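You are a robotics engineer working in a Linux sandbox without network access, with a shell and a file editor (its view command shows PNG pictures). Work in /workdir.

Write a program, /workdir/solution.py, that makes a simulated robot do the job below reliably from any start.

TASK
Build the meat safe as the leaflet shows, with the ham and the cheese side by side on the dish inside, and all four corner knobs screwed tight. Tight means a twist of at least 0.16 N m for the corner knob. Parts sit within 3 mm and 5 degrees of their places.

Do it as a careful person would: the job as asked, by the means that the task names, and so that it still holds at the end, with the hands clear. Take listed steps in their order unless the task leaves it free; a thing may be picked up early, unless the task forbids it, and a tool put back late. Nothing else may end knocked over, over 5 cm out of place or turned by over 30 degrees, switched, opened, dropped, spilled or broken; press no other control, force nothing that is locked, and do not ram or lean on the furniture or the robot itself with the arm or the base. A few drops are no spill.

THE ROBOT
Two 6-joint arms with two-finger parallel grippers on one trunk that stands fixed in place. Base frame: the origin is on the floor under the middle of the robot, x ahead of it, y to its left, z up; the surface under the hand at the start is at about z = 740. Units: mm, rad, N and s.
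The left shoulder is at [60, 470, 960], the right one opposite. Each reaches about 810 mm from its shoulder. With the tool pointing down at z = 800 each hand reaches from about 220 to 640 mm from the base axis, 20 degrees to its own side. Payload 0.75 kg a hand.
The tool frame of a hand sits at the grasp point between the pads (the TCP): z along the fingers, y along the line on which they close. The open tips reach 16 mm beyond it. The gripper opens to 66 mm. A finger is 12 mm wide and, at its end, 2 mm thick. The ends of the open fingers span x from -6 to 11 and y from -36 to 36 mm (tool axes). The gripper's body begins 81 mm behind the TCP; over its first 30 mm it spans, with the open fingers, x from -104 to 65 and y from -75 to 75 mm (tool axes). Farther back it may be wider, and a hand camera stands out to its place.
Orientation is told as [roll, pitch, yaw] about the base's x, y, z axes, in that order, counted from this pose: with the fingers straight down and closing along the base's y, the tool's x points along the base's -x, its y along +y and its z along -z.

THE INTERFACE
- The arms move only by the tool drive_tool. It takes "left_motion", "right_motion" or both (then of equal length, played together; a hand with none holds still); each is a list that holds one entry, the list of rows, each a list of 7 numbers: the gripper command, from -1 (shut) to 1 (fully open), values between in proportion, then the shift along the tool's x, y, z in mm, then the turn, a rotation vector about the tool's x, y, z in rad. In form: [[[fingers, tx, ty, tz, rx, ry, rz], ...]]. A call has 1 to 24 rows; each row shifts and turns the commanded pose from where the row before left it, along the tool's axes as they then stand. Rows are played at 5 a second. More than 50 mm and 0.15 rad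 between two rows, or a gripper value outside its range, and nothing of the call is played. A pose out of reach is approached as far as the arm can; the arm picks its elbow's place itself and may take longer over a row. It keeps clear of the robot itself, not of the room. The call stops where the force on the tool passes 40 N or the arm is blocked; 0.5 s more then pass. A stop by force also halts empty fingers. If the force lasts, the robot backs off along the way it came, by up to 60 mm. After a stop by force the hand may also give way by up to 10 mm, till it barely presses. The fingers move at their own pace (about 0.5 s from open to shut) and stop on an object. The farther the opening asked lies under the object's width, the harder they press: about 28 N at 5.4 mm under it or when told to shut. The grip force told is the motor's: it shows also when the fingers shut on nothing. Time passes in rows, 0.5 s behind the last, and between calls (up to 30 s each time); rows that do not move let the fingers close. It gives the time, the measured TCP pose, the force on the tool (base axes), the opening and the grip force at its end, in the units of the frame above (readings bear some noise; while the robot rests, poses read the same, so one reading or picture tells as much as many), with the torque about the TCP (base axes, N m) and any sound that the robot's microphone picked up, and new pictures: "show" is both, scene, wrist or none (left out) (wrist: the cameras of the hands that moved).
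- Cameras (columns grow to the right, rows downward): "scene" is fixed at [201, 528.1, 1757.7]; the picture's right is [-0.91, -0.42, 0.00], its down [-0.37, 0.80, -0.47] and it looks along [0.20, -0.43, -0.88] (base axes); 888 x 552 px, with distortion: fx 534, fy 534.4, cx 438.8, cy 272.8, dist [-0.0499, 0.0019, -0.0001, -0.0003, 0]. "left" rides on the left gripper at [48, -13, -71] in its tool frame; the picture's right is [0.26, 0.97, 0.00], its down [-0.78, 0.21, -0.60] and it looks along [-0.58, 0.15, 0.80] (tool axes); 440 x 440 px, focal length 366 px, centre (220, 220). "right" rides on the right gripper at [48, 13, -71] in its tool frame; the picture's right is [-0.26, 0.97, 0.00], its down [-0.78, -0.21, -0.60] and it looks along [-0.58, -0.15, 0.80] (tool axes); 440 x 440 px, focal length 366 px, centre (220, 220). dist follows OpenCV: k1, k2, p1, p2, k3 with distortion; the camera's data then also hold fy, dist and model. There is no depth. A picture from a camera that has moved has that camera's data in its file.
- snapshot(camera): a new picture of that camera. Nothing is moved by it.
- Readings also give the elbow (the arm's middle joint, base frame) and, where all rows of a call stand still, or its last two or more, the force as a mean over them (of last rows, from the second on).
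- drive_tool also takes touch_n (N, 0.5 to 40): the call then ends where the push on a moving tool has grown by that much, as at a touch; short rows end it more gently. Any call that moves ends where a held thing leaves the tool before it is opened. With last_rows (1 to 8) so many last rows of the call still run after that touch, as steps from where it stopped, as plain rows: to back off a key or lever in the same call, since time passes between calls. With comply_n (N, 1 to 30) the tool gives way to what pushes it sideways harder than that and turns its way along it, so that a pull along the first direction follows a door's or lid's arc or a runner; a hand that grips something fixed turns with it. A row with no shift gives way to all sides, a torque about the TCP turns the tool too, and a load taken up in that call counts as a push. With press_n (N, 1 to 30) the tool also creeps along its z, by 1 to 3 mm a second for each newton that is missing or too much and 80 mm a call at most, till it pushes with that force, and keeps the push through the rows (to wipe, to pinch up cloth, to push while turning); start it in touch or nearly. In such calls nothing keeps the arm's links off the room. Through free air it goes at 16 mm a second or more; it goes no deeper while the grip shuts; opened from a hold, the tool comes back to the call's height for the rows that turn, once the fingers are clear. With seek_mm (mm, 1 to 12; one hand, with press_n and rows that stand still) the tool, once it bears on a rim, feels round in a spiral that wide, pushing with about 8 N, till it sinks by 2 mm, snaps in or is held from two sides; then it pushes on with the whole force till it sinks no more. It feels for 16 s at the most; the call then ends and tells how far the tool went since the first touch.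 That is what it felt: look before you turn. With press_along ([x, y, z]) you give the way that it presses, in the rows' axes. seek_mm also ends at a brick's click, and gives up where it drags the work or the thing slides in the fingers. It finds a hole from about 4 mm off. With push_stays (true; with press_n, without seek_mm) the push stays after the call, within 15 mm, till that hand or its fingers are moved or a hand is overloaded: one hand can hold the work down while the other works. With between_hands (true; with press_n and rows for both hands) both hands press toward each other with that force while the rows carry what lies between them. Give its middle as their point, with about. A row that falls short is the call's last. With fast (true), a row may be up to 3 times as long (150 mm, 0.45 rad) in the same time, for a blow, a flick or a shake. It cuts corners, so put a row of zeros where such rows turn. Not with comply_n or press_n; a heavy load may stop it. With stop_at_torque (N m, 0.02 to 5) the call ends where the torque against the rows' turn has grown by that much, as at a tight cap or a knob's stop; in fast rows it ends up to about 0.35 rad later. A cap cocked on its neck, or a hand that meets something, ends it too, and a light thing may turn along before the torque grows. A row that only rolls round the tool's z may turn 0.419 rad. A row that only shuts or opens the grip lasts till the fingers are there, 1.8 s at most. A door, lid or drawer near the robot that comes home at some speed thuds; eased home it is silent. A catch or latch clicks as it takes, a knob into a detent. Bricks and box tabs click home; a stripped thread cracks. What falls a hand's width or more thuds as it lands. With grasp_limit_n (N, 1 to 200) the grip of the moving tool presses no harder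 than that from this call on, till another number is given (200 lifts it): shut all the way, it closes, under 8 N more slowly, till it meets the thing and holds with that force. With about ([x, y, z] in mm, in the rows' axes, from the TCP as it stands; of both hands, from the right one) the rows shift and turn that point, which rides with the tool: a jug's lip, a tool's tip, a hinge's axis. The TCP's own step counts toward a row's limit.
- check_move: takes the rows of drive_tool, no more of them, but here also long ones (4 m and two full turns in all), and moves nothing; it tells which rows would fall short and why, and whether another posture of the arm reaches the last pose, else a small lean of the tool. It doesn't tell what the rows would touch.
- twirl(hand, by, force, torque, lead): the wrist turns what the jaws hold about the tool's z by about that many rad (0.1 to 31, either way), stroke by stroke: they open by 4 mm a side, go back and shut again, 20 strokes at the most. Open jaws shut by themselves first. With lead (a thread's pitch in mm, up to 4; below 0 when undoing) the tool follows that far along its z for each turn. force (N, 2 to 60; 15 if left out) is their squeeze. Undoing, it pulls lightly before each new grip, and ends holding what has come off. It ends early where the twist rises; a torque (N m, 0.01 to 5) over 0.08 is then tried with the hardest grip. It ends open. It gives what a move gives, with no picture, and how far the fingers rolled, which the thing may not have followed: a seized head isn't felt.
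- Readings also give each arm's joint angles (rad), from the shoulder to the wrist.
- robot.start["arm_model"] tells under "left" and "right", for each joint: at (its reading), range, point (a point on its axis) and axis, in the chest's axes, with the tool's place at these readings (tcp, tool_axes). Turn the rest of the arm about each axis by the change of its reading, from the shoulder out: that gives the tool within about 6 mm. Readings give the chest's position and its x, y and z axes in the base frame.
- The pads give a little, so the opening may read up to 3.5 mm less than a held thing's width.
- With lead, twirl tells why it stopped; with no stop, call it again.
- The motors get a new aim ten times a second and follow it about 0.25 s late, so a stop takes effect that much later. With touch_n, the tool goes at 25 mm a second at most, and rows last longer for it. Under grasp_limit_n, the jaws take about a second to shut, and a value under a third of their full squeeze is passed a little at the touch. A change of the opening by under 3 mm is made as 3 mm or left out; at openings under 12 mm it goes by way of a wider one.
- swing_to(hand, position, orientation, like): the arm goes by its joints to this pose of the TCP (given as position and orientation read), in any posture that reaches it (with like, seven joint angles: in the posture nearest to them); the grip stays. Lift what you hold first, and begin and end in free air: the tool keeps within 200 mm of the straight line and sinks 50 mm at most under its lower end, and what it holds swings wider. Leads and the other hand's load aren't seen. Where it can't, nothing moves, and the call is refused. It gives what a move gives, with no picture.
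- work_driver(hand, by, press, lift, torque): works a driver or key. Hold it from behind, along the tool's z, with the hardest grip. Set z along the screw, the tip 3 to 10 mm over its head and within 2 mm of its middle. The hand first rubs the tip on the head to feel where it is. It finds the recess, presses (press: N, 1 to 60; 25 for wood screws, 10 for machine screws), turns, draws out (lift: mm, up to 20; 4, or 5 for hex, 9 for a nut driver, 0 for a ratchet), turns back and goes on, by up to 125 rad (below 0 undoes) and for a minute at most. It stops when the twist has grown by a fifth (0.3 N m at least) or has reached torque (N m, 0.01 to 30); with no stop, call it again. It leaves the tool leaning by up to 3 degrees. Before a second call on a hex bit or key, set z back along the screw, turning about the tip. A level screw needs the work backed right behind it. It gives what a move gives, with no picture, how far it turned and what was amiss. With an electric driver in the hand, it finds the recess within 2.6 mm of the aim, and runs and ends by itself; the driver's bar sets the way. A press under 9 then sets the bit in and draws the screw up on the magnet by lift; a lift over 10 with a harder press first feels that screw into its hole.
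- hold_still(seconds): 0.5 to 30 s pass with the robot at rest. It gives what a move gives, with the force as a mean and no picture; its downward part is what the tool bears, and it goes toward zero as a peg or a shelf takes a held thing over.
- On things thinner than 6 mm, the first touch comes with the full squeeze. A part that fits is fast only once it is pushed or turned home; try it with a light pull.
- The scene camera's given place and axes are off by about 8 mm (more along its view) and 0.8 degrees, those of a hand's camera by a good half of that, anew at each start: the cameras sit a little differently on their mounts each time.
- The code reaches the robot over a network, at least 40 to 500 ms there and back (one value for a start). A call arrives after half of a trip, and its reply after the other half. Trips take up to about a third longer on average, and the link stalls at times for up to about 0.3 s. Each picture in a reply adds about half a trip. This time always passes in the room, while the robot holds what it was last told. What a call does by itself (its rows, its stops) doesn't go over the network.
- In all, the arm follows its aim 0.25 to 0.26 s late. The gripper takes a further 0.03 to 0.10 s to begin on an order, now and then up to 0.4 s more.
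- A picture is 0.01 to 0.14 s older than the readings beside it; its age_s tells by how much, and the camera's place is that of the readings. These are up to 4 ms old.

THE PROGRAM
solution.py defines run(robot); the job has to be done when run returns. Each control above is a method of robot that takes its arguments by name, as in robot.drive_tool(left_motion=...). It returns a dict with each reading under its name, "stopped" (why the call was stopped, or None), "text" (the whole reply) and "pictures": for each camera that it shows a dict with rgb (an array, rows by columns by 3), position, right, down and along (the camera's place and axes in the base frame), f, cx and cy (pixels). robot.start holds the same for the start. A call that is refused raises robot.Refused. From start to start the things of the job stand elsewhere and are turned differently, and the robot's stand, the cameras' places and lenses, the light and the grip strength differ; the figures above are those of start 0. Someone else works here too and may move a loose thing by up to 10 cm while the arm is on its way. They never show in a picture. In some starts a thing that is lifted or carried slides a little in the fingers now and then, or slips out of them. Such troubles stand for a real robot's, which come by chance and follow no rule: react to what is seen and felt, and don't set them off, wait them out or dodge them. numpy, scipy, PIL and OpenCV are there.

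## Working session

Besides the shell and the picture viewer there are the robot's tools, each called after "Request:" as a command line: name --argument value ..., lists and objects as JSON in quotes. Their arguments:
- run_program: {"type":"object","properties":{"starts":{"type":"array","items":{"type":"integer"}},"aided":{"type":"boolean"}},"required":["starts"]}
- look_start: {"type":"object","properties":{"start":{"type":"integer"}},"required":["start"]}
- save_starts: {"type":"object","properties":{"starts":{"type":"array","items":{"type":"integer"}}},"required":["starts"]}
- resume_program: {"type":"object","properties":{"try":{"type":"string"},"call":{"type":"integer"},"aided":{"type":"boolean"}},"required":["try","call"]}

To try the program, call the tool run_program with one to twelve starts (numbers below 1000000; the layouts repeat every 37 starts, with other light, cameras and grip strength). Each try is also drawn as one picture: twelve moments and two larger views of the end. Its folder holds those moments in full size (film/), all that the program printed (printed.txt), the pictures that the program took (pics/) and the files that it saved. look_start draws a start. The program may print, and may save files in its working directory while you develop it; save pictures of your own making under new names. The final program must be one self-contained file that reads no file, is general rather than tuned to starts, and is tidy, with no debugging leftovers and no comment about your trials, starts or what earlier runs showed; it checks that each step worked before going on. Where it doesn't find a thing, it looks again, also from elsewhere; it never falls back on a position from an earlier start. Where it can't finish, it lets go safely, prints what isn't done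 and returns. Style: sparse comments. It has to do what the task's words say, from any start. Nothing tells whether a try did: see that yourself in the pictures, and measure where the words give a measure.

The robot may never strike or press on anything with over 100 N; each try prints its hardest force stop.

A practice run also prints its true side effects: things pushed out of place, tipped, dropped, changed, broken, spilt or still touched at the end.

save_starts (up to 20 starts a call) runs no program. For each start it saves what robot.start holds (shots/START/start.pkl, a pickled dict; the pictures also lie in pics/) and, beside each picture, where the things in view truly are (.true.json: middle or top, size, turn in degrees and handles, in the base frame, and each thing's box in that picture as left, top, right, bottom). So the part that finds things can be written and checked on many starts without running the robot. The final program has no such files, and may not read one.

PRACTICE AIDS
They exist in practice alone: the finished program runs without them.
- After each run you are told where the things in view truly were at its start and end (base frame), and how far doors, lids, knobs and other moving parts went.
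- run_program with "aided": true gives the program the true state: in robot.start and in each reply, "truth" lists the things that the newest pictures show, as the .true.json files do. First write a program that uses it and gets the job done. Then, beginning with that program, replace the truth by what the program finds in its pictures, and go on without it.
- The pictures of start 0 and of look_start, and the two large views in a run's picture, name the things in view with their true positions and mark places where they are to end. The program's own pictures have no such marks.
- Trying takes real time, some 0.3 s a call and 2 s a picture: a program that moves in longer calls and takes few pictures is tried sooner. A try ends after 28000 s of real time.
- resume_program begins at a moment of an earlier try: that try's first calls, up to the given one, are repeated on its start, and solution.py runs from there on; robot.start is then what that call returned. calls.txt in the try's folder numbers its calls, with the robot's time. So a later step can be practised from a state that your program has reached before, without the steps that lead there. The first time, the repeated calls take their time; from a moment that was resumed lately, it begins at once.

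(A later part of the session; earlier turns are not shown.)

```bash
cd /workdir && cat src/50_calib.py src/60_rig.py
```

```text
# ---------------------------------------------------------------- self-calibration

ERROR_SIZE = np.array([0.015, 0.01, 0.01, 0.06, 0.015, 0.08, 4, 4, 4, 0.006, 0.006, 0.006, 5, 5, 1.5, 0.006, 0.006])


def sighting(view, base):
    """The base's pose as the camera sees it, and the weights that this measurement deserves."""
    seen = Thing("base", base.shape, base.T.copy())
    free = Freedom([seen], (20, 20, 20, 0.1, 0.1, 0.1))
    share = fit([view], [free], [], WIDE, camera=(0,) * 6)[0]
    if share < 0.72 or seen.found < 70:
        return None
    floor = np.diag(np.array([0.15, 0.15, 0.15, 7e-4, 7e-4, 5e-4]) ** 2)
    return view.arm, view.q, inv(view.T) @ seen.T, np.linalg.cholesky(inv(free.covariance + floor)).T


def solve_calibration(arms, base, sightings):
    """Finds the errors of both arms and the base's place that best explain all sightings."""
    def residuals(v):
        for k, arm in enumerate(arms):
            arm.calibrate(v[17 * k:17 * k + 17] * ERROR_SIZE)
        base.T = flat(v[-3], v[-2], TABLE + BASE_TOP, v[-1] / 100)
        out = [weights @ untwist(inv(base.T) @ arm.tool(q) @ arm.mount @ seen) for arm, q, seen, weights in sightings]
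        out = np.array(out)
        size = norm(out, axis=1, keepdims=True)
        return np.r_[(out / (1 + (size / 5) ** 2) ** 0.25).ravel(), v[:-3]]

    start = np.r_[np.concatenate([arm.errors / ERROR_SIZE for arm in arms]), base.T[:2, 3], 100 * yaw_of(base.T)]
    result = least_squares(residuals, start, max_nfev=25)
    return norm(residuals(result.x)[:6 * len(sightings)].reshape(-1, 6), axis=1)


def aimed(arm, target, distance, yaw, tilt, roll=0.0, row=-0.2):
    """A tool pose whose camera sees target from distance, row above or below the picture's middle."""
    T = hand((0, 0, 0), yaw, tilt, roll)
    C = T @ arm.mount
    return pose(target - C[:3, 3] - C[:3, :3] @ (0, row, 1) * distance / np.hypot(1, row), T[:3, :3])


def calibration_poses(arm, base, count, obstacles):
    """Views of the base from postures as unlike each other as the arm can take."""
    rng = np.random.default_rng(1)
    options = []
    for _ in range(2000):
        T = aimed(arm, base.T[:3, 3], rng.uniform(290, 400), rng.uniform(-2.6, 2.6), rng.uniform(-0.7, 0.55),
                  rng.uniform(-0.4, 0.4))
        q = arm.joints(T, 0.2)
        if q is not None and (T @ arm.mount)[2, 2] < -0.62 and gap(arm.body(q), obstacles) > 45:
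            options.append(q)
    if len(options) < count:
        raise Failed(f"the {arm.side} arm cannot look at the base")
    options = np.array(options)
    spread = options * (1.5, 0.7, 0.7, 1.2, 1.5, 0.7)
    chosen = [int(norm(spread - spread.mean(0), axis=1).argmin())]
    while len(chosen) < count:
        chosen.append(int(norm(spread[:, None] - spread[chosen], axis=2).min(1).argmax()))
    return sorted(options[chosen], key=lambda q: q[5])


# ---------------------------------------------------------------- moving about and looking

FURNITURE = boxes(((-400, -1500, 500), (1500, 1500, TABLE)), ((-400, -250, 500), (110, 250, 1800)))
ROOM = 22.0


class Rig:
    """Both arms among the things on the table."""

    def __init__(self, robot):
        self.robot = robot
        self.left, self.right = self.arms = [Arm(self, side) for side in ("left", "right")]
        self.world = []
        self.keep_out = boxes()
        self.rng = np.random.default_rng(0)

    def call(self, control, **arguments):
        try:
            reply = getattr(self.robot, control)(**arguments)
        except self.robot.Refused as refusal:
            raise Again(f"{control} was refused: {refusal}") from None
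        for arm in self.arms:
            if arm.side + "_position" in reply:
                arm.read(reply)
                if arm.held:
                    arm.held.T = arm.tool() @ arm.held.grip
        return reply

    def other(self, arm):
        return self.right if arm is self.left else self.left

    def look(self, arm):
        for _ in range(3):
            before = arm.tool()
            picture = self.call("snapshot", camera=arm.side)["pictures"][arm.side]
            if norm(untwist(inv(before) @ arm.tool()) * (1, 1, 1, 200, 200, 200)) < 0.5:
                break
        return View(picture, arm)

    def scenery(self, *skip):
        return np.concatenate([FURNITURE, self.keep_out, solid(t for t in self.world if t not in skip)])

    def obstacles(self, arm, *skip):
        return np.concatenate([self.scenery(arm.held, *skip), self.other(arm).body(), self.other(arm).reserved])

    def route(self, arm, goal, least=ROOM):
        """Joint angles, row by row, of a free way to the joint angles goal; None if none is found."""
        obstacles = self.obstacles(arm)
        load = moved(arm.held.grip, arm.held.shape.solid) if arm.held else None
        ends = [(arm.tool(q)[:3, 3], gap(arm.body(q, load=load), obstacles)) for q in (arm.q, goal)]

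        def leg(a, b, wanted):
            length = np.abs(b - a) @ (450, 500, 450, 170, 220, 90) + 1e-6
            way, t, room = [], 0.0, gap(arm.body(a, load=load), obstacles)
            while t < 1:
                t = min(1.0, t + min(np.clip(room, 14, 36 if arm.held else 55) / length, 0.13 / (np.abs(b - a).max() + 1e-6)))
                way.append(a + (b - a) * t)
                room = gap(arm.body(way[-1], load=load), obstacles)
                here = arm.tool(way[-1])[:3, 3]
                if room < min([wanted] + [start - 1 + 0.15 * max(0, norm(here - place) - 25) for place, start in ends]):
                    return None
            return way

        def above(q, height):
            found = arm.joints(raised(arm.tool(q), height))
            return q - (0, height / 500, 0, 0, 0, 0) if found is None else found

        def detours():
            yield []
            for height in (50, 100, 170):
                yield from ([above(arm.q, height)], [above(goal, height)], [above(arm.q, height), above(goal, height)])
            for _ in range(100):
                vias = [above(arm.q + (goal - arm.q) * t, self.rng.uniform(0, 200)) for t in np.sort(self.rng.random(2))]
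                yield [np.clip(q + self.rng.normal(size=6) * (0.2, 0.2, 0.15, 0.2, 0.2, 0.3), LOW, HIGH) for q in vias]

        for wanted in (ROOM, least):
            for vias in detours():
                way = [arm.q]
                for stop in vias + [goal]:
                    part = leg(way[-1], stop, wanted)
                    if part is None:
                        break
                    way += part
                else:
                    return way[1:]
            if wanted == least:
                return None

    def travel(self, arm, goal, rest=1):
        way = self.route(arm, goal, ROOM / 2)
        if way is None:
            raise Again(f"the {arm.side} arm finds no free way")
        arm.sync()
        arm.follow(way, rest)

    def park(self, arm):
        side = np.sign(arm.shoulder[1])
        goal = arm.joints(hand((290, 430 * side, 1090), -0.2 * side))
        if np.abs(goal - arm.q).max() > 0.1:
            self.travel(arm, goal, rest=0)

    def viewpoints(self, arms, points, distance, slope, taken):
        """Arms and joint angles from which the points show, seen at about this slope and unlike the views taken."""
        target, options = points.mean(0), []
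        seen = np.array([(v.T[:3, 3] - target) / norm(v.T[:3, 3] - target) for v in taken]).reshape(-1, 3)
        for arm, far, yaw, tilt, roll in itertools.product(arms, (1, 1.3, 1.7, 2.2, 2.8), np.arange(16) * np.pi / 8,
                                                           (-0.6, -0.3, 0, 0.25, 0.5, 0.75), (-0.45, 0, 0.45)):
            T = aimed(arm, target, distance * far, yaw, tilt, roll)
            q = arm.joints(T, 0.1)
            if q is not None:
                eye = apply(T, arm.mount[:3, 3])
                sight = (eye - target) / norm(eye - target)
                alike = np.clip(np.abs(seen @ sight).max(initial=0) - 0.6, 0, 1) / 0.4
                cost = 2 * (far - 1) + 2 * abs(np.arcsin(sight[2]) - slope) + 3 * alike ** 2 + 0.2 * np.abs(q - arm.q).sum()
                options.append((cost, arm, q, eye))
        options.sort(key=lambda o: o[0])
        covers = {arm: np.concatenate([opaque(self.world), self.other(arm).body()]) for arm in arms}
        obstacles = {arm: self.obstacles(arm) for arm in arms}
        ranked = []
        for cost, arm, q, eye in options:
            if len(ranked) >= 4 and cost > ranked[3][0]:
                break
            if gap(arm.body(q, OPEN), obstacles[arm]) > ROOM + 3:
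                ranked.append((cost + 6 * hidden(points, eye, covers[arm]).mean(), arm, q))
                ranked.sort(key=lambda o: o[0])
        return [(arm, q) for _, arm, q in ranked[:4]]

    def observe(self, arms, points, distance, slope=1.0, count=1, taken=()):
        """Takes count pictures of the points from different sides."""
        views = []
        for _ in range(count):
            for arm, q in self.viewpoints(arms, np.atleast_2d(points), distance, slope, list(taken) + views):
                way = self.route(arm, q)
                if way:
                    arm.sync()
                    arm.opening = OPEN
                    arm.follow(way, rest=1)
                    views.append(self.look(arm))
                    break
        return views
```

```bash
cd /workdir && cat src/70_survey.py src/75_plan.py
```

```text
# ---------------------------------------------------------------- finding the parts

def surface(things):
    """A few points just above the things, to aim at."""
    B = solid(things)
    return B[:, :, 3] + np.outer(np.abs(B[:, 2, :3]) * B[:, :, 4] @ np.ones(3) + 2, UP)


def match(views, things, centre, half, yaws, step, world, riders=()):
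    """Puts the things, as one body, where the views show them best; gives the share of their edges found there."""
    body = list(things) + list(riders)
    start = [shifted(t.T, np.r_[centre[:2] - np.mean([t.T[:2, 3] for t in things], axis=0), 0]) for t in body]
    middle = pose(np.mean([T[:3, 3] for T in start[:len(things)]], axis=0))
    others = [t for t in world if t not in body]
    best = 0.0, [t.T for t in body]
    for t, T in zip(body, start):
        t.T = T
    for motion in scan(views, things, middle, half, yaws, step, 5):
        for t, T in zip(body, start):
            t.T = motion @ T
        share = np.mean(fit(views, [resting(body, 10, 0.2, motion @ middle)], others, WIDE, LOOSE, riders)[:len(things)])
        if share > best[0] and gap(solid(body), solid(t for t in others if t is not body[0].on)) > -12:
            best = share, [t.T for t in body]
    for t, T in zip(body, best[1]):
        t.T = T
    return best[0]


class Bench(Rig):
    """Knows where the parts are."""

    def __init__(self, robot):
        super().__init__(robot)
        post, knob = post_shape(), knob_shape()
        self.base = Thing("base", base_shape(), flat(400, 0, TABLE + BASE_TOP, np.pi / 2))
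        self.dish, self.ham, self.cheese = (Thing(name, shape(), flat(0, 0, TABLE)) for name, shape in
                                            (("dish", dish_shape), ("ham", ham_shape), ("cheese", cheese_shape)))
        self.post_rack = Thing("post rack", post_row_shape(), flat(0, 0, TABLE))
        self.posts = [Thing("post", post, flat(x, 0, TABLE + RACK_TOP), self.post_rack) for x in POST_ROW]
        self.panel_rack = Thing("panel rack", rack_shape(55, 94, 25), flat(0, 0, TABLE))
        self.panels = [Thing("panel", shape, flat(0, y, TABLE + 8), self.panel_rack)
                       for y, shape in zip(PANEL_ROW, [panel_shape(65), panel_shape(90)] * 2)]
        self.frame = Thing("top frame", frame_shape(), flat(0, 0, TABLE + BOARD))
        self.knobs = [Thing("knob", knob, flat(0, 0, TABLE)) for _ in range(4)]
        self.lid = Thing("lid", lid_shape(), flat(0, 0, TABLE + 6))

    def free_arms(self):
        return [arm for arm in self.arms if not arm.held]

    def group(self, support):
        return [support] + [t for t in self.world if t.on is support]

    def find_base(self):
        self.keep_out = boxes(((150, -900, TABLE), (900, 900, 915)), ((700, -900, TABLE), (900, 900, 1100)))
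        for spot in ((400, 0), (400, 150), (400, -150), (500, 0), (300, 0)):
            arm = self.left if spot[1] >= 0 else self.right
            for view in self.observe([arm], (*spot, TABLE + BASE_TOP), 430, 1.3):
                best = 0.75, None
                middle = pose((*spot, TABLE + BASE_TOP))
                for motion in scan([view], [Thing("base", self.base.shape, middle)], middle, 200, rad(np.arange(0, 180, 4)), 8, 6):
                    trial = Thing("base", self.base.shape, motion @ middle)
                    share = fit([view], [resting([trial], 10, 0.1)], [], WIDE, (15, 15, 15, 0.05, 0.05, 0.05))[0]
                    if share > best[0] and trial.found > 100:
                        best = share, trial.T
                if best[1] is not None:
                    self.base.T = flat(*best[1][:3, 3], np.pi / 2 + wrap(yaw_of(best[1]) - np.pi / 2, np.pi))
                    return
            self.park(arm)
        raise Failed("the base is not to be seen")

    def calibrate(self):
        """The readings are some degrees off: learns by how much from pictures of the base."""
        x, y = self.base.T[:2, 3]
        self.keep_out = boxes(((150, y + 110, TABLE), (900, 900, 915)), ((150, -900, TABLE), (900, 900, 800)),
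                              ((x + 300, -900, TABLE), (900, 900, 1050)))
        sightings = []
        for arm in self.arms:
            self.park(self.other(arm))
            for q in calibration_poses(arm, self.base, 10, self.obstacles(arm)):
                self.travel(arm, q, rest=2)
                view = self.look(arm)
                trial = Thing("base", self.base.shape, self.base.T)
                known = sum(s[0] is arm for s in sightings)
                for motion in scan([view], [trial], trial.T, 90 if known < 3 else 30, rad(np.arange(-12, 13, 3)), 5):
                    seen = sighting(view, Thing("base", trial.shape, motion @ trial.T))
                    if seen:
                        sightings.append(seen)
                        solve_calibration(self.arms, self.base, sightings)
                        break
            if sum(s[0] is arm for s in sightings) < 6:
                raise Failed(f"the {arm.side} camera does not make out the base")
        misses = solve_calibration(self.arms, self.base, sightings)
        solve_calibration(self.arms, self.base, [s for s, miss in zip(sightings, misses) if miss < max(5, 2.5 * np.median(misses))])
        self.world.append(self.base)
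        self.misses = misses

    def find(self, things, spot, half, yaws, step, distance, views=None, riders=(), arms=None):
        """Searches round spot till the things are made out in two pictures, one of which shows all of them."""
        views, start = [] if views is None else views, [t.T for t in [*things, *riders]]
        height, checks = surface(things)[:, 2].mean(), 0
        offsets = [(0, 0), (0, 0), (0, -1), (0, 1), (-1, 0), (1, 0), (0, 0)]
        while offsets:
            for thing, T in zip([*things, *riders], start):
                thing.T = T
            share = len(views) > 1 and match(views[-5:], things, np.array(spot), half, yaws, step, self.world, riders)
            note('   find', things[0].name, len(views), round(share, 2), show(things[0].T))
            if share > 0.6:
                points = np.vstack([apply(t.T, t.shape.seen_from(apply(inv(t.T), views[-1].T[:3, 3]))[:, :3]) for t in things])
                if checks == 2 or any(view.shows(view.project(points)[0]).mean() > 0.97 for view in views[-5:]):
                    self.world += [t for t in things if t not in self.world]
                    return views
                aim, checks = (points.min(0) + points.max(0)) / 2, checks + 1
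            else:
                aim = np.r_[np.add(spot, np.multiply(offsets.pop(0), half) * 0.7), height]
            arm = min(arms or self.free_arms(), key=lambda a: norm(a.shoulder - aim))
            if norm(self.other(arm).tool()[:2, 3] - aim[:2]) < 330 and not self.other(arm).held and not arms:
                self.park(self.other(arm))
            views += self.observe([arm], aim, distance * (1 + 0.2 * checks), 1.1, taken=views[-1:])
        for thing, T in zip([*things, *riders], start):
            thing.T = T
        raise Failed(f"the {things[0].name} is not to be seen")

    def survey(self):
        for arm in self.arms:
            arm.swing(arm.joints(hand((290, 430 * np.sign(arm.shoulder[1]), 1090))))
        for left in (2, 1, 0):
            try:
                self.find_base()
                self.calibrate()
                break
            except Failed:
                if not left:
                    raise
        near = lambda x, y: self.base.T[:2, 3] + (x, y)
        turns = lambda whole, step: rad(np.arange(0, whole, step))
        self.find([self.frame], near(0, -290), 120, turns(180, 4), 8, 400)
        views = None
        for knob in self.knobs:
            views = self.find([knob], near(10, -440), (230, 200), [0], 4, 380, views)
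        self.find([self.lid], near(280, -410), 190, turns(180, 6), 8, 380)
        views = self.find([self.cheese], near(210, -200), 200, [0], 6, 380)
        self.find([self.ham], near(200, -150), 200, turns(360, 20), 7, 350, views)
        self.find([self.dish], near(200, 50), 150, turns(180, 6), 8, 350)
        views = self.find([self.post_rack], near(80, 190), (150, 110), turns(180, 4), 5, 300)
        self.post_rack.shape = rack_shape(115, 25, RACK_TOP)
        for post, x in zip(self.posts, POST_ROW):
            post.T = self.post_rack.T @ flat(x, 0, RACK_TOP)
        self.world += self.posts
        self.find(self.panels + [self.panel_rack], near(40, 340), 170, turns(360, 6), 8, 330)
        views += self.observe([self.left], surface(self.posts), 230, 1.0, 2, views)
        for post in self.posts:
            self.orient(post, views)
        self.keep_out = moved(pose((*near(305, 0), TABLE), rot_y(-np.pi / 4)), boxes(((0, -215, -200), (400, 215, 0))))

    def orient(self, post, views):
        """Finds which way the post's grooves face."""
        start, tried = post.T, []
        for turn in QUARTERS:
            post.T = start @ flat(0, 0, 0, turn)
            tried.append((fit(views, [resting([post], 2, 0.03)], self.world, FINE, LOOSE)[0], post.T))
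        post.T = max(tried, key=lambda t: t[0])[1]
        note('orient', np.round([t[0] for t in tried], 2))


# ---------------------------------------------------------------- choosing grasps

DETOUR_COST = 3.0
HOVER = 18.0
Plan = collections.namedtuple("Plan", "cost thing arm grasp seat second meeting", defaults=[None] * 6)


class Seat:
    """A place on a support, with a fit that begins depth above it. It follows the posts that guide the part, if any."""

    def __init__(self, support, place, depth=0.0, guides=()):
        self.support, self.place, self.depth, self.guides = support, place, depth, guides
        self.shallow = 0 < depth < 5
        self.height_limit = min(depth * 0.43, 2.4) if depth else 4.5

    def goal(self):
        T = self.support.T if self.support else np.eye(4)
        if self.guides:
            tops = apply(inv(T), [apply(post.T, (0, 0, POST_HEIGHT)) for post in self.guides])[:, :2]
            homes = CORNERS[norm(tops[:, None] - CORNERS, axis=2).argmin(1)]
            turn = np.angle(np.vdot((homes - homes.mean(0)) @ (1, 1j), (tops - tops.mean(0)) @ (1, 1j)))
            T = T @ flat(*tops.mean(0), 0, turn) @ flat(*-homes.mean(0), 0)
        return T @ self.place


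def behind(tool, distance=60.0):
    """The tool drawn back in the plane of its fingers, but never much less steeply than 60 degrees."""
    tilt = np.arctan2(tool[2, 0], -tool[2, 2])
    return tool @ pose(rot_y(np.clip(tilt, -0.55, 0.55) - tilt) @ (0, 0, -distance))


def strain(arm, shape, tool, rise, opening, obstacles):
    """How awkward it is to come to this grasp from behind and to raise it; infinite where it can't be done."""
    cost, postures = 0.0, []
    for T in (raised(tool, rise), tool, behind(tool)):
        postures.append(arm.joints(T, 0.06))
        if postures[-1] is None or np.abs(postures[-1] - postures[0]).max() > 1.1:
            return np.inf
    for q, width in zip(postures, (shape.width, opening, opening)):
        body = arm.body(q, width)
        room = gap(body[:6], obstacles, 25)
        tips = gap(body[6:], obstacles, 8) if room >= 5 else -np.inf
        if tips < -2:
            return np.inf
        limits = np.minimum(q - LOW, HIGH - q)[2:]
        cost = max(cost, (25 - room) / 15 + (8 - tips) / 10 + 10 * (tips < 0.3) + 2 * np.clip(0.45 - limits, 0, 1).sum())
    return cost


def hands_apart(shape, first, second):
    if norm(first[:3, 3] - second[:3, 3]) < 30 or first[:3, 2] @ second[:3, 2] > 0.8:
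        return False
    body = np.concatenate([GRIPPER, fingers(shape.opening)])
    return all(gap(moved(a, body), moved(b, body), 6) > 5
               for a, b in ((first, second), (behind(first), second), (first, behind(second))))


def meeting_place(shape, giver, first, taker, second, obstacles):
    """Where in mid-air a part can change hands, and at what cost."""
    best = np.inf, None
    for x, y, z, yaw in itertools.product((340, 400, 280), (0, 70, -70), (880, 950), ALL_ROUND):
        T, cost = flat(x, y, z, yaw), abs(y) / 200 + abs(x - 340) / 200 + (z - 880) / 200
        q = giver.joints(T @ first, 0.2) if cost < best[0] else None
        p = taker.joints(T @ second, 0.2) if q is not None else None
        if p is not None and gap(moved(T, shape.solid), obstacles) > ROOM:
            if gap(giver.body(q)[:1], taker.body(p)) > 30 and gap(giver.body(q), taker.body(p)[:1]) > 30:
                cost += sum(strain(arm, shape, T @ G, 0, shape.opening, obstacles) for arm, G in ((giver, first), (taker, second)))
                best = min(best, (cost, T), key=lambda b: b[0])
    return best


def best_plan(rig, thing, seats, limit=np.inf, handover=False):
    """The easiest way to bring the thing to one of the seats, by one hand or from hand to hand."""
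    shape, obstacles = thing.shape, rig.scenery(thing)
    best, picks, goals = Plan(limit), [], {seat: seat.goal() for seat in seats}
    options = [(arm, Grasp(0.0, inv(thing.grip), None)) for arm in rig.arms if arm.held is thing] or \
              [(arm, grasp) for grasp in shape.grasps for arm in rig.free_arms()]

    def placing(arm, grasp, seat):
        return strain(arm, shape, goals[seat] @ grasp.pose, seat.depth + HOVER, shape.width + 8, obstacles)

    for arm, grasp in options:
        cost = grasp.cost
        if cost < best.cost and arm.held is not thing:
            cost += strain(arm, shape, thing.T @ grasp.entry, shape.rise, shape.opening, obstacles)
        if cost < best.cost:
            picks.append((cost, arm, grasp))
            plans = [Plan(cost + placing(arm, grasp, seat), thing, arm, grasp, seat) for seat in seats]
            best = min([best] + plans, key=lambda p: p.cost)
    if not handover or not picks:
        return best
    spare = best.cost - DETOUR_COST - min(p[0] for p in picks)
    places = [(grasp.cost + placing(arm, grasp, seat), arm, grasp, seat) for grasp in shape.grasps if grasp.cost < spare
              for arm in rig.free_arms() if any(p[1] is not arm for p in picks) for seat in seats]
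    pairs = [Plan(a + b + DETOUR_COST, thing, giver, first, seat, second) for a, giver, first in picks
             for b, taker, second, seat in places if taker is not giver and a + b + DETOUR_COST < best.cost]
    pairs = (p for p in sorted(pairs, key=lambda p: p.cost) if p.cost < best.cost and hands_apart(shape, p.grasp.pose, p.second.pose))
    for pair in itertools.islice(pairs, 25):
        cost, T = meeting_place(shape, pair.arm, pair.grasp.pose, rig.other(pair.arm), pair.second.pose, obstacles)
        best = min(best, pair._replace(cost=pair.cost + cost / 2, meeting=T), key=lambda p: p.cost)
    return best


def choose(rig, things, seats, stopovers=(), handover=False):
    """The best plan for any of the things; it may end at a stopover from where the rest is easy."""
    best = Plan(np.inf)
    for thing in things:
        best = min(best, best_plan(rig, thing, seats, best.cost, handover), key=lambda p: p.cost)
    for stop, thing in itertools.product(stopovers, things):
        if best.cost > DETOUR_COST:
            first = best_plan(rig, thing, [stop], best.cost - DETOUR_COST)
            if first.arm:
                ghost = Thing(thing.name, thing.shape, stop.goal())
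                rig.world[rig.world.index(thing)] = ghost
                holders = [(arm, arm.held) for arm in rig.arms]
                first.arm.held = None
                rest = best_plan(rig, ghost, seats, best.cost - DETOUR_COST - first.cost)
                rig.world[rig.world.index(ghost)] = thing
                for arm, held in holders:
                    arm.held = held
                if rest.arm:
                    best = first._replace(cost=first.cost + rest.cost + DETOUR_COST)
    return best
```

```bash
cd /workdir && cat src/80_handle.py
```

```text
# ---------------------------------------------------------------- taking and putting

def misfit(thing, goal):
    """How far the thing's foot is from its place: across, upward (mm) and by its turn (rad)."""
    off = untwist(inv(goal) @ thing.T)
    turn = lean_of(inv(goal) @ thing.T) if thing.shape.round else norm(off[3:])
    return norm(off[:2]), (apply(thing.T, thing.shape.tips) - apply(goal, thing.shape.tips))[:, 2].max(), turn


class Hands(Bench):
    """Takes parts, passes them from hand to hand and sets them in place."""

    def reach(self, arm, T):
        q = arm.joints(T, -0.02)
        if q is None:
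            raise Again(f"the {arm.side} arm cannot reach {T[:3, 3].round()}")
        return q

    def go(self, arm, T):
        """Brings the tool to T, with the idle hand out of its way."""
        other, q = self.other(arm), self.reach(arm, T)
        if not other.held and (gap(arm.body(q), other.body(), 110) < 110 or self.route(arm, q) is None):
            self.park(other)
        self.travel(arm, q)

    def creep(self, arm, T, step=4.0, free=True):
        """Comes to T in short closed-loop steps."""
        start = arm.tool()
        count = int(norm(untwist(inv(start) @ T) * (1, 1, 1, 100, 100, 100)) / step) + 1
        for k in range(1, count + 1):
            arm.follow([self.reach(arm, blend(start, T, k / count))], free=free)

    def refind(self, thing, views):
        """Refines the place of a thing that stands free, if the newest view still shows it there."""
        before = thing.T
        share = fit(views[-1:], [resting([thing], 3, 0.04, height=0.7)], self.world, WIDE)[0]
        gone, thing.T = share < 0.42 and thing.shown >= 12, before
        note(f'   refind {thing.name} {[v.index for v in views]} share {share:.2f} of {thing.shown}', end=' ')
        if gone:
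            raise Again(f"the {thing.name} is not where it was", thing)
        fit(views, [resting([thing], 3, 0.04, height=0.7)], self.world, WIDE)
        note('moved', deg(inv(before) @ thing.T))

    def study(self, views, thing, sigma, frame, starts, seat=None):
        """Fits the thing from several starts, together with its seat's support; gives the share of its edges found."""
        group = [t for t in self.group(seat.support) if t is not thing] if seat and seat.support else []
        riders = [t for t in group[1:] if t not in self.posts + [self.frame]]
        first, best = {t: t.T for t in [thing] + group}, (-1.0, None)
        for start in starts:
            for t in first:
                t.T = first[t]
            thing.T = frame @ twist(start) @ inv(frame) @ thing.T
            freedoms = [Freedom([thing], sigma, frame)]
            if group:
                freedoms += [resting(group, 1.5, 0.01, height=0.1)]
                freedoms += [Freedom([post], (0.4, 0.4, 0.1, 0.003, 0.003, 0.015)) for post in seat.guides]
            share = fit(views, freedoms, self.world, WIDE, FAIR if seat else STEADY, riders)[0]
            if share > best[0] + 0.02:
                best = share, {t: t.T for t in first}
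            if share > 0.82:
                break
        found, shown = sum(t.found for t in group), sum(t.shown for t in group)
        there = shown < 60 or found > 0.3 * shown
        for t, T in (best[1] if best[0] > 0.4 and there else first).items():
            t.T = T
        note(f'   study {thing.name} {[v.index for v in views]} share {best[0]:.2f} of {thing.shown} moved', deg(inv(frame) @ thing.T @ inv(first[thing]) @ frame), *[f'{t.name} {t.found}/{t.shown} {deg(inv(first[t]) @ t.T)[[0, 1, 5]]}' for t in group[:1] + list(seat.guides if seat else [])])
        if not there:
            raise Again(f"the {seat.support.name} is not where it was", seat.support)
        return best[0]

    def measure(self, arm, views, seat=None):
        """Finds how the held thing lies in the fingers."""
        slides = [(x, 0, z, 0, turn, 0) for x, z, turn in ((0, 0, 0), (0, 4, 0), (0, 0, 0.05), (0, 0, -0.05), (4, 0, 0), (-4, 0, 0),
                                                          (0, 8, 0), (0, -4, 0), (0, 0, 0.12), (0, 0, -0.12))]
        sigma = np.array([4, 1.2, 4, 0.025, 0.06, 0.025]) * np.repeat([1, arm.held.shape.wobble], 3)
        share = self.study(views, arm.held, sigma, arm.tool(), [s for s in slides if abs(s[4]) <= 2 * sigma[4]], seat)
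        arm.held.grip = inv(arm.tool()) @ arm.held.T
        return share

    def take_hold(self, arm, thing, grasp, entry):
        """Shuts the fingers on the thing, which squares itself to the pads."""
        shape = thing.shape
        arm.jaws(0, shape.force, rest=10 if shape.force < 8 else 6)
        note(f'   shut {arm.width:.1f} miss', deg(inv(thing.T @ entry) @ arm.tool()))
        if not max(shape.width - 4.5, 1.2) < arm.width < shape.width + 3:
            arm.jaws(shape.opening)
            arm.move(behind(arm.tool()), step=12)
            raise Again(f"the {thing.name} was not between the fingers", thing)
        off = untwist(inv(thing.T @ entry) @ arm.tool()) * (1, 0, 1, 0, 1, 0)
        thing.grip, thing.on = inv(grasp @ twist(off)), None
        arm.held = thing

    def pick(self, plan):
        arm, thing, entry = plan.arm, plan.thing, plan.grasp.entry
        arm.opening = thing.shape.opening
        self.go(arm, behind(thing.T @ entry))
        views = []
        for back in (34, 13):
            views.append(self.look(arm))
            self.refind(thing, views)
            arm.move(behind(thing.T @ entry, back), step=8)
        self.refind(thing, views + [self.look(arm)])
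        self.creep(arm, thing.T @ entry)
        self.take_hold(arm, thing, plan.grasp.pose, entry)
        start = arm.tool()
        arm.move(raised(start, 16), step=4, free=False)
        arm.move(raised(start, thing.shape.rise), step=8)
        self.measure(arm, [self.look(arm)])

    def hand_over(self, plan):
        giver, taker, thing, second = plan.arm, self.other(plan.arm), plan.thing, plan.second.pose
        self.go(giver, plan.meeting @ inv(thing.grip))
        taker.opening = thing.shape.opening
        self.travel(taker, self.reach(taker, behind(thing.T @ second)))
        views = [self.look(taker), self.look(giver)]
        self.measure(giver, views)
        taker.move(behind(thing.T @ second, 30), step=10)
        self.measure(giver, views + [self.look(taker)])
        taker.move(behind(thing.T @ second, 12), step=6)
        self.creep(taker, thing.T @ second)
        self.take_hold(taker, thing, second, second)
        giver.held = None
        giver.jaws(thing.shape.opening, rest=4)
        giver.move(behind(giver.tool()), step=8, free=False)
        self.measure(taker, [self.look(taker), self.look(giver)])

    def lower(self, arm, goal, height, free=False):
        """One step to height above goal; gives how far above that the held thing stays, and its worst miss across."""
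        thing = arm.held
        arm.follow([self.reach(arm, raised(goal, height) @ inv(thing.grip))], free=free)
        miss = apply(thing.T, thing.shape.tips) - apply(goal, thing.shape.tips)
        note(f'{height:.0f}:{miss[:, 2].mean() - height:+.1f}({norm(miss[:, :2], axis=1).max():.1f})', end=' ')
        return miss[:, 2].mean() - height, norm(miss[:, :2], axis=1).max()

    def line_up(self, arm, goal, depth):
        """Brings the held thing to just above its fit; False if something is in the way."""
        self.lower(arm, goal, depth + 9, free=True)
        blocked = 0
        for step in range(9):
            short, across = self.lower(arm, goal, depth + max(4, 6 - step), free=not blocked)
            blocked = (blocked + 1) * (short > 2.5)
            if blocked == 3 or step and across < 0.75 + 0.1 * step:
                break
        return blocked < 3

    def insert(self, arm, goal, depth):
        """Lowers the held thing into its fit; False where it comes to a stop short of its place."""
        if not self.line_up(arm, goal, depth):
            return False
        for height in (depth - 3.5, depth - 4.5) if depth else ():
            if height + self.lower(arm, goal, height)[0] < depth - 2:
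                break
        else:
            if depth:
                note(arm.force)
                return False
            height = 4
        while height > -2:
            height = max(-2, height - np.clip(height / 4, 4, 12))
            short = self.lower(arm, goal, height)[0]
            if short > 7 or height + short < 0.8:
                break
        note(arm.force)
        return height + short < (2.8 if depth else 4.5)

    def slide_in(self, arm, goal, depth):
        """For a shallow recess: dips a corner by the hand into it and draws that corner against the walls."""
        grip = inv(arm.held.grip)[:2, 3]
        corner = np.where(np.abs(grip) > 12, np.sign(grip), self.rng.choice((-1, 1)))
        way = lambda far: goal @ pose((*far * corner, 0))
        if not self.line_up(arm, way(-2.2), depth):
            return False
        for far in np.arange(-2.2, 8.5, 1.3):
            self.lower(arm, way(far), 0)
            if (apply(inv(goal), arm.held.T[:3, 3])[:2] * corner).min() > 0.4:
                break
        note(arm.force)
        return True

    def let_go(self, arm):
        thing, arm.held = arm.held, None
        arm.jaws(thing.shape.width + 10, rest=4)
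        start = arm.tool()
        arm.move(behind(start, 20), step=5, free=False)
        arm.move(behind(start), step=14)

    def sits(self, thing, seat, views):
        """Whether the views show the thing in its seat. A deep fit leaves it little play, so that is tried first."""
        believed, tight = thing.T, 0.0
        if seat.depth and not seat.shallow:
            thing.T = seat.goal()
            tight = self.study(views, thing, (0.7, 0.7, 0.3, 0.003, 0.003, 0.015), thing.T, [np.zeros(6)], seat)
            believed, thing.T = thing.T, believed
        share = self.study(views, thing, np.array([2, 2, 2, 0.025, 0.025, 0.03]) * np.repeat([1, thing.shape.wobble], 3), thing.T, [np.zeros(6)], seat)
        if tight > max(share - 0.06, 0.4):
            thing.T, share = believed, tight
        across, up, turn = misfit(thing, seat.goal())
        note(f'   sits? across {across:.1f} up {up:.1f} turn {57 * turn:.1f}')
        return share > 0.4 and across < (4 if seat.depth else 2.6) and up < seat.height_limit and turn < rad(4)

    def put(self, arm, seat):
        """Sets the held thing into the seat while the other hand watches, and lets go once it is seen to sit."""
        thing, other, tips = arm.held, self.other(arm), arm.held.shape.tips
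        hover = lambda: raised(seat.goal(), seat.depth + HOVER) @ inv(thing.grip)
        self.go(arm, hover())
        last = seat.goal() @ inv(thing.grip)
        arm.reserved = np.concatenate([arm.body(self.reach(arm, T), thing.shape.opening) for T in (last, behind(last))])
        watched = []
        for attempt in range(12):
            if attempt % 4 == 0:
                points = np.vstack([apply(thing.T, tips), apply(raised(seat.goal(), seat.depth + 1), tips)])
                watched = self.observe([other], points, 170 + 0.6 * np.ptp(points, axis=0).max(), 0.6, 2, watched[-1:])
                self.measure(arm, watched + [self.look(arm)], seat)
            elif attempt % 2 == 0:
                self.measure(arm, [self.look(other), self.look(arm)], seat)
            search = rot_z(2.4 * attempt)[:, 0] * (attempt % 2) * min(0.25 * (attempt - 1), 1.6)
            note('   try', attempt, end=' ')
            if seat.shallow:
                if self.slide_in(arm, seat.goal(), seat.depth):
                    break
            elif self.insert(arm, shifted(seat.goal(), search), seat.depth):
                down = self.sits(thing, seat, [self.look(other), self.look(arm)])
                thing.grip = inv(arm.tool()) @ thing.T
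                if down:
                    break
            arm.move(raised(arm.tool(), seat.depth + 12 - misfit(thing, seat.goal())[1]), step=5, free=False)
        else:
            raise Again(f"the {thing.name} does not go in")
        self.let_go(arm)
        arm.reserved, thing.on = boxes(), seat.support
        views = [self.look(arm), self.look(other)]
        if seat.shallow:
            views += self.observe(self.arms, apply(raised(thing.T, 18), tips), 260, 0.55, 2, views)
        return self.sits(thing, seat, views)

    def withdraw(self, arm):
        """Brings a hand back into free air after a trouble, with its load if it still has it."""
        arm.reserved = boxes()
        self.call("hold_still", seconds=0.5)
        if arm.held and abs(arm.width - arm.held.shape.width + 1) > min(4, arm.held.shape.width / 2):
            thing, arm.held = arm.held, None
            thing.T = flat(*thing.T[:2, 3], TABLE + thing.shape.foot, yaw_of(thing.T))
        arm.sync()
        for way in (raised(arm.tool(), 25), behind(arm.tool(), 40))[::1 if arm.held else -1]:
            if gap(arm.body(), self.obstacles(arm)) < 12 and arm.line(arm.q, way, 8):
                arm.move(way, step=8, free=False)
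                break

    def locate(self, thing):
        """Searches for a thing that is not where it was, together with what it stands on or bears."""
        group = self.group(thing.on or thing)
        seen = group if group[0] is not self.base else [self.frame] if self.frame in group else [self.base]
        turns, step = [0] if thing.shape.round else rad(np.arange(-60, 61, 6)), 4 if thing in self.knobs else 6
        centre = np.mean([t.T[:2, 3] for t in seen], axis=0)
        views = self.find(seen, centre, 130, rad(np.arange(-30, 31, 5)) if len(group) > 1 else turns, step, 340,
                          riders=[t for t in group if t not in seen])
        if thing not in seen + [self.base]:
            self.find([thing], thing.T[:2, 3], 25, turns, step, 250, views)
        note('   located', thing.name, show(thing.T))

    def clearings(self, thing):
        """Free places on the table on the way from the thing to the nearer shoulder."""
        way = min((arm.shoulder - thing.T[:3, 3] for arm in self.arms), key=norm)
        ahead, others = np.arctan2(way[1], way[0]), solid(t for t in self.world if t is not thing)
        places = [flat(*thing.T[:2, 3] + far * rot_z(ahead + aside)[:2, 0], TABLE + thing.shape.foot, yaw)
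                  for far in (50, 110, 170) for aside in (0, 0.7, -0.7) for yaw in ALL_ROUND[::2]]
        return [Seat(None, T) for T in places if T[0, 3] > self.base.T[0, 3] and gap(moved(T, thing.shape.solid), others) > 15]

    def install(self, things, seats, stopovers=lambda: (), handover=False):
        """Brings one of the things to one of the seats, and tells which."""
        for _ in range(10):
            plan = choose(self, things, seats, stopovers(), handover)
            if not plan.arm and things[0].on is None:
                plan = choose(self, things[:1], seats, self.clearings(things[0]))
            if not plan.arm:
                raise Failed(f"the {things[0].name} is out of reach")
            note('PLAN', plan.thing.name, plan.arm.side, round(plan.cost, 1), 'tilt', round(57 * np.arccos(-plan.grasp.pose[2, 2])), plan.grasp.pose[:3, 3], 'lean' * (not np.allclose(plan.grasp.pose, plan.grasp.pose if plan.grasp.entry is None else plan.grasp.entry)), 'handover' if plan.second else '', 'stopover' * (plan.seat not in seats), 'call', CALLS[0])
            thing, arm = plan.thing, plan.arm
            things = [thing]
            try:
                if not arm.held:
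                    self.pick(plan)
                if plan.second:
                    self.hand_over(plan)
                    arm = self.other(arm)
                if self.put(arm, plan.seat) and plan.seat in seats:
                    return thing
            except Again as trouble:
                note('TROUBLE', trouble)
                for arm in self.arms:
                    self.withdraw(arm)
                if all(arm.held is not (trouble.lost or thing) for arm in self.arms):
                    self.locate(trouble.lost or thing)
        raise Failed(f"the {things[0].name} is not in its place")
```

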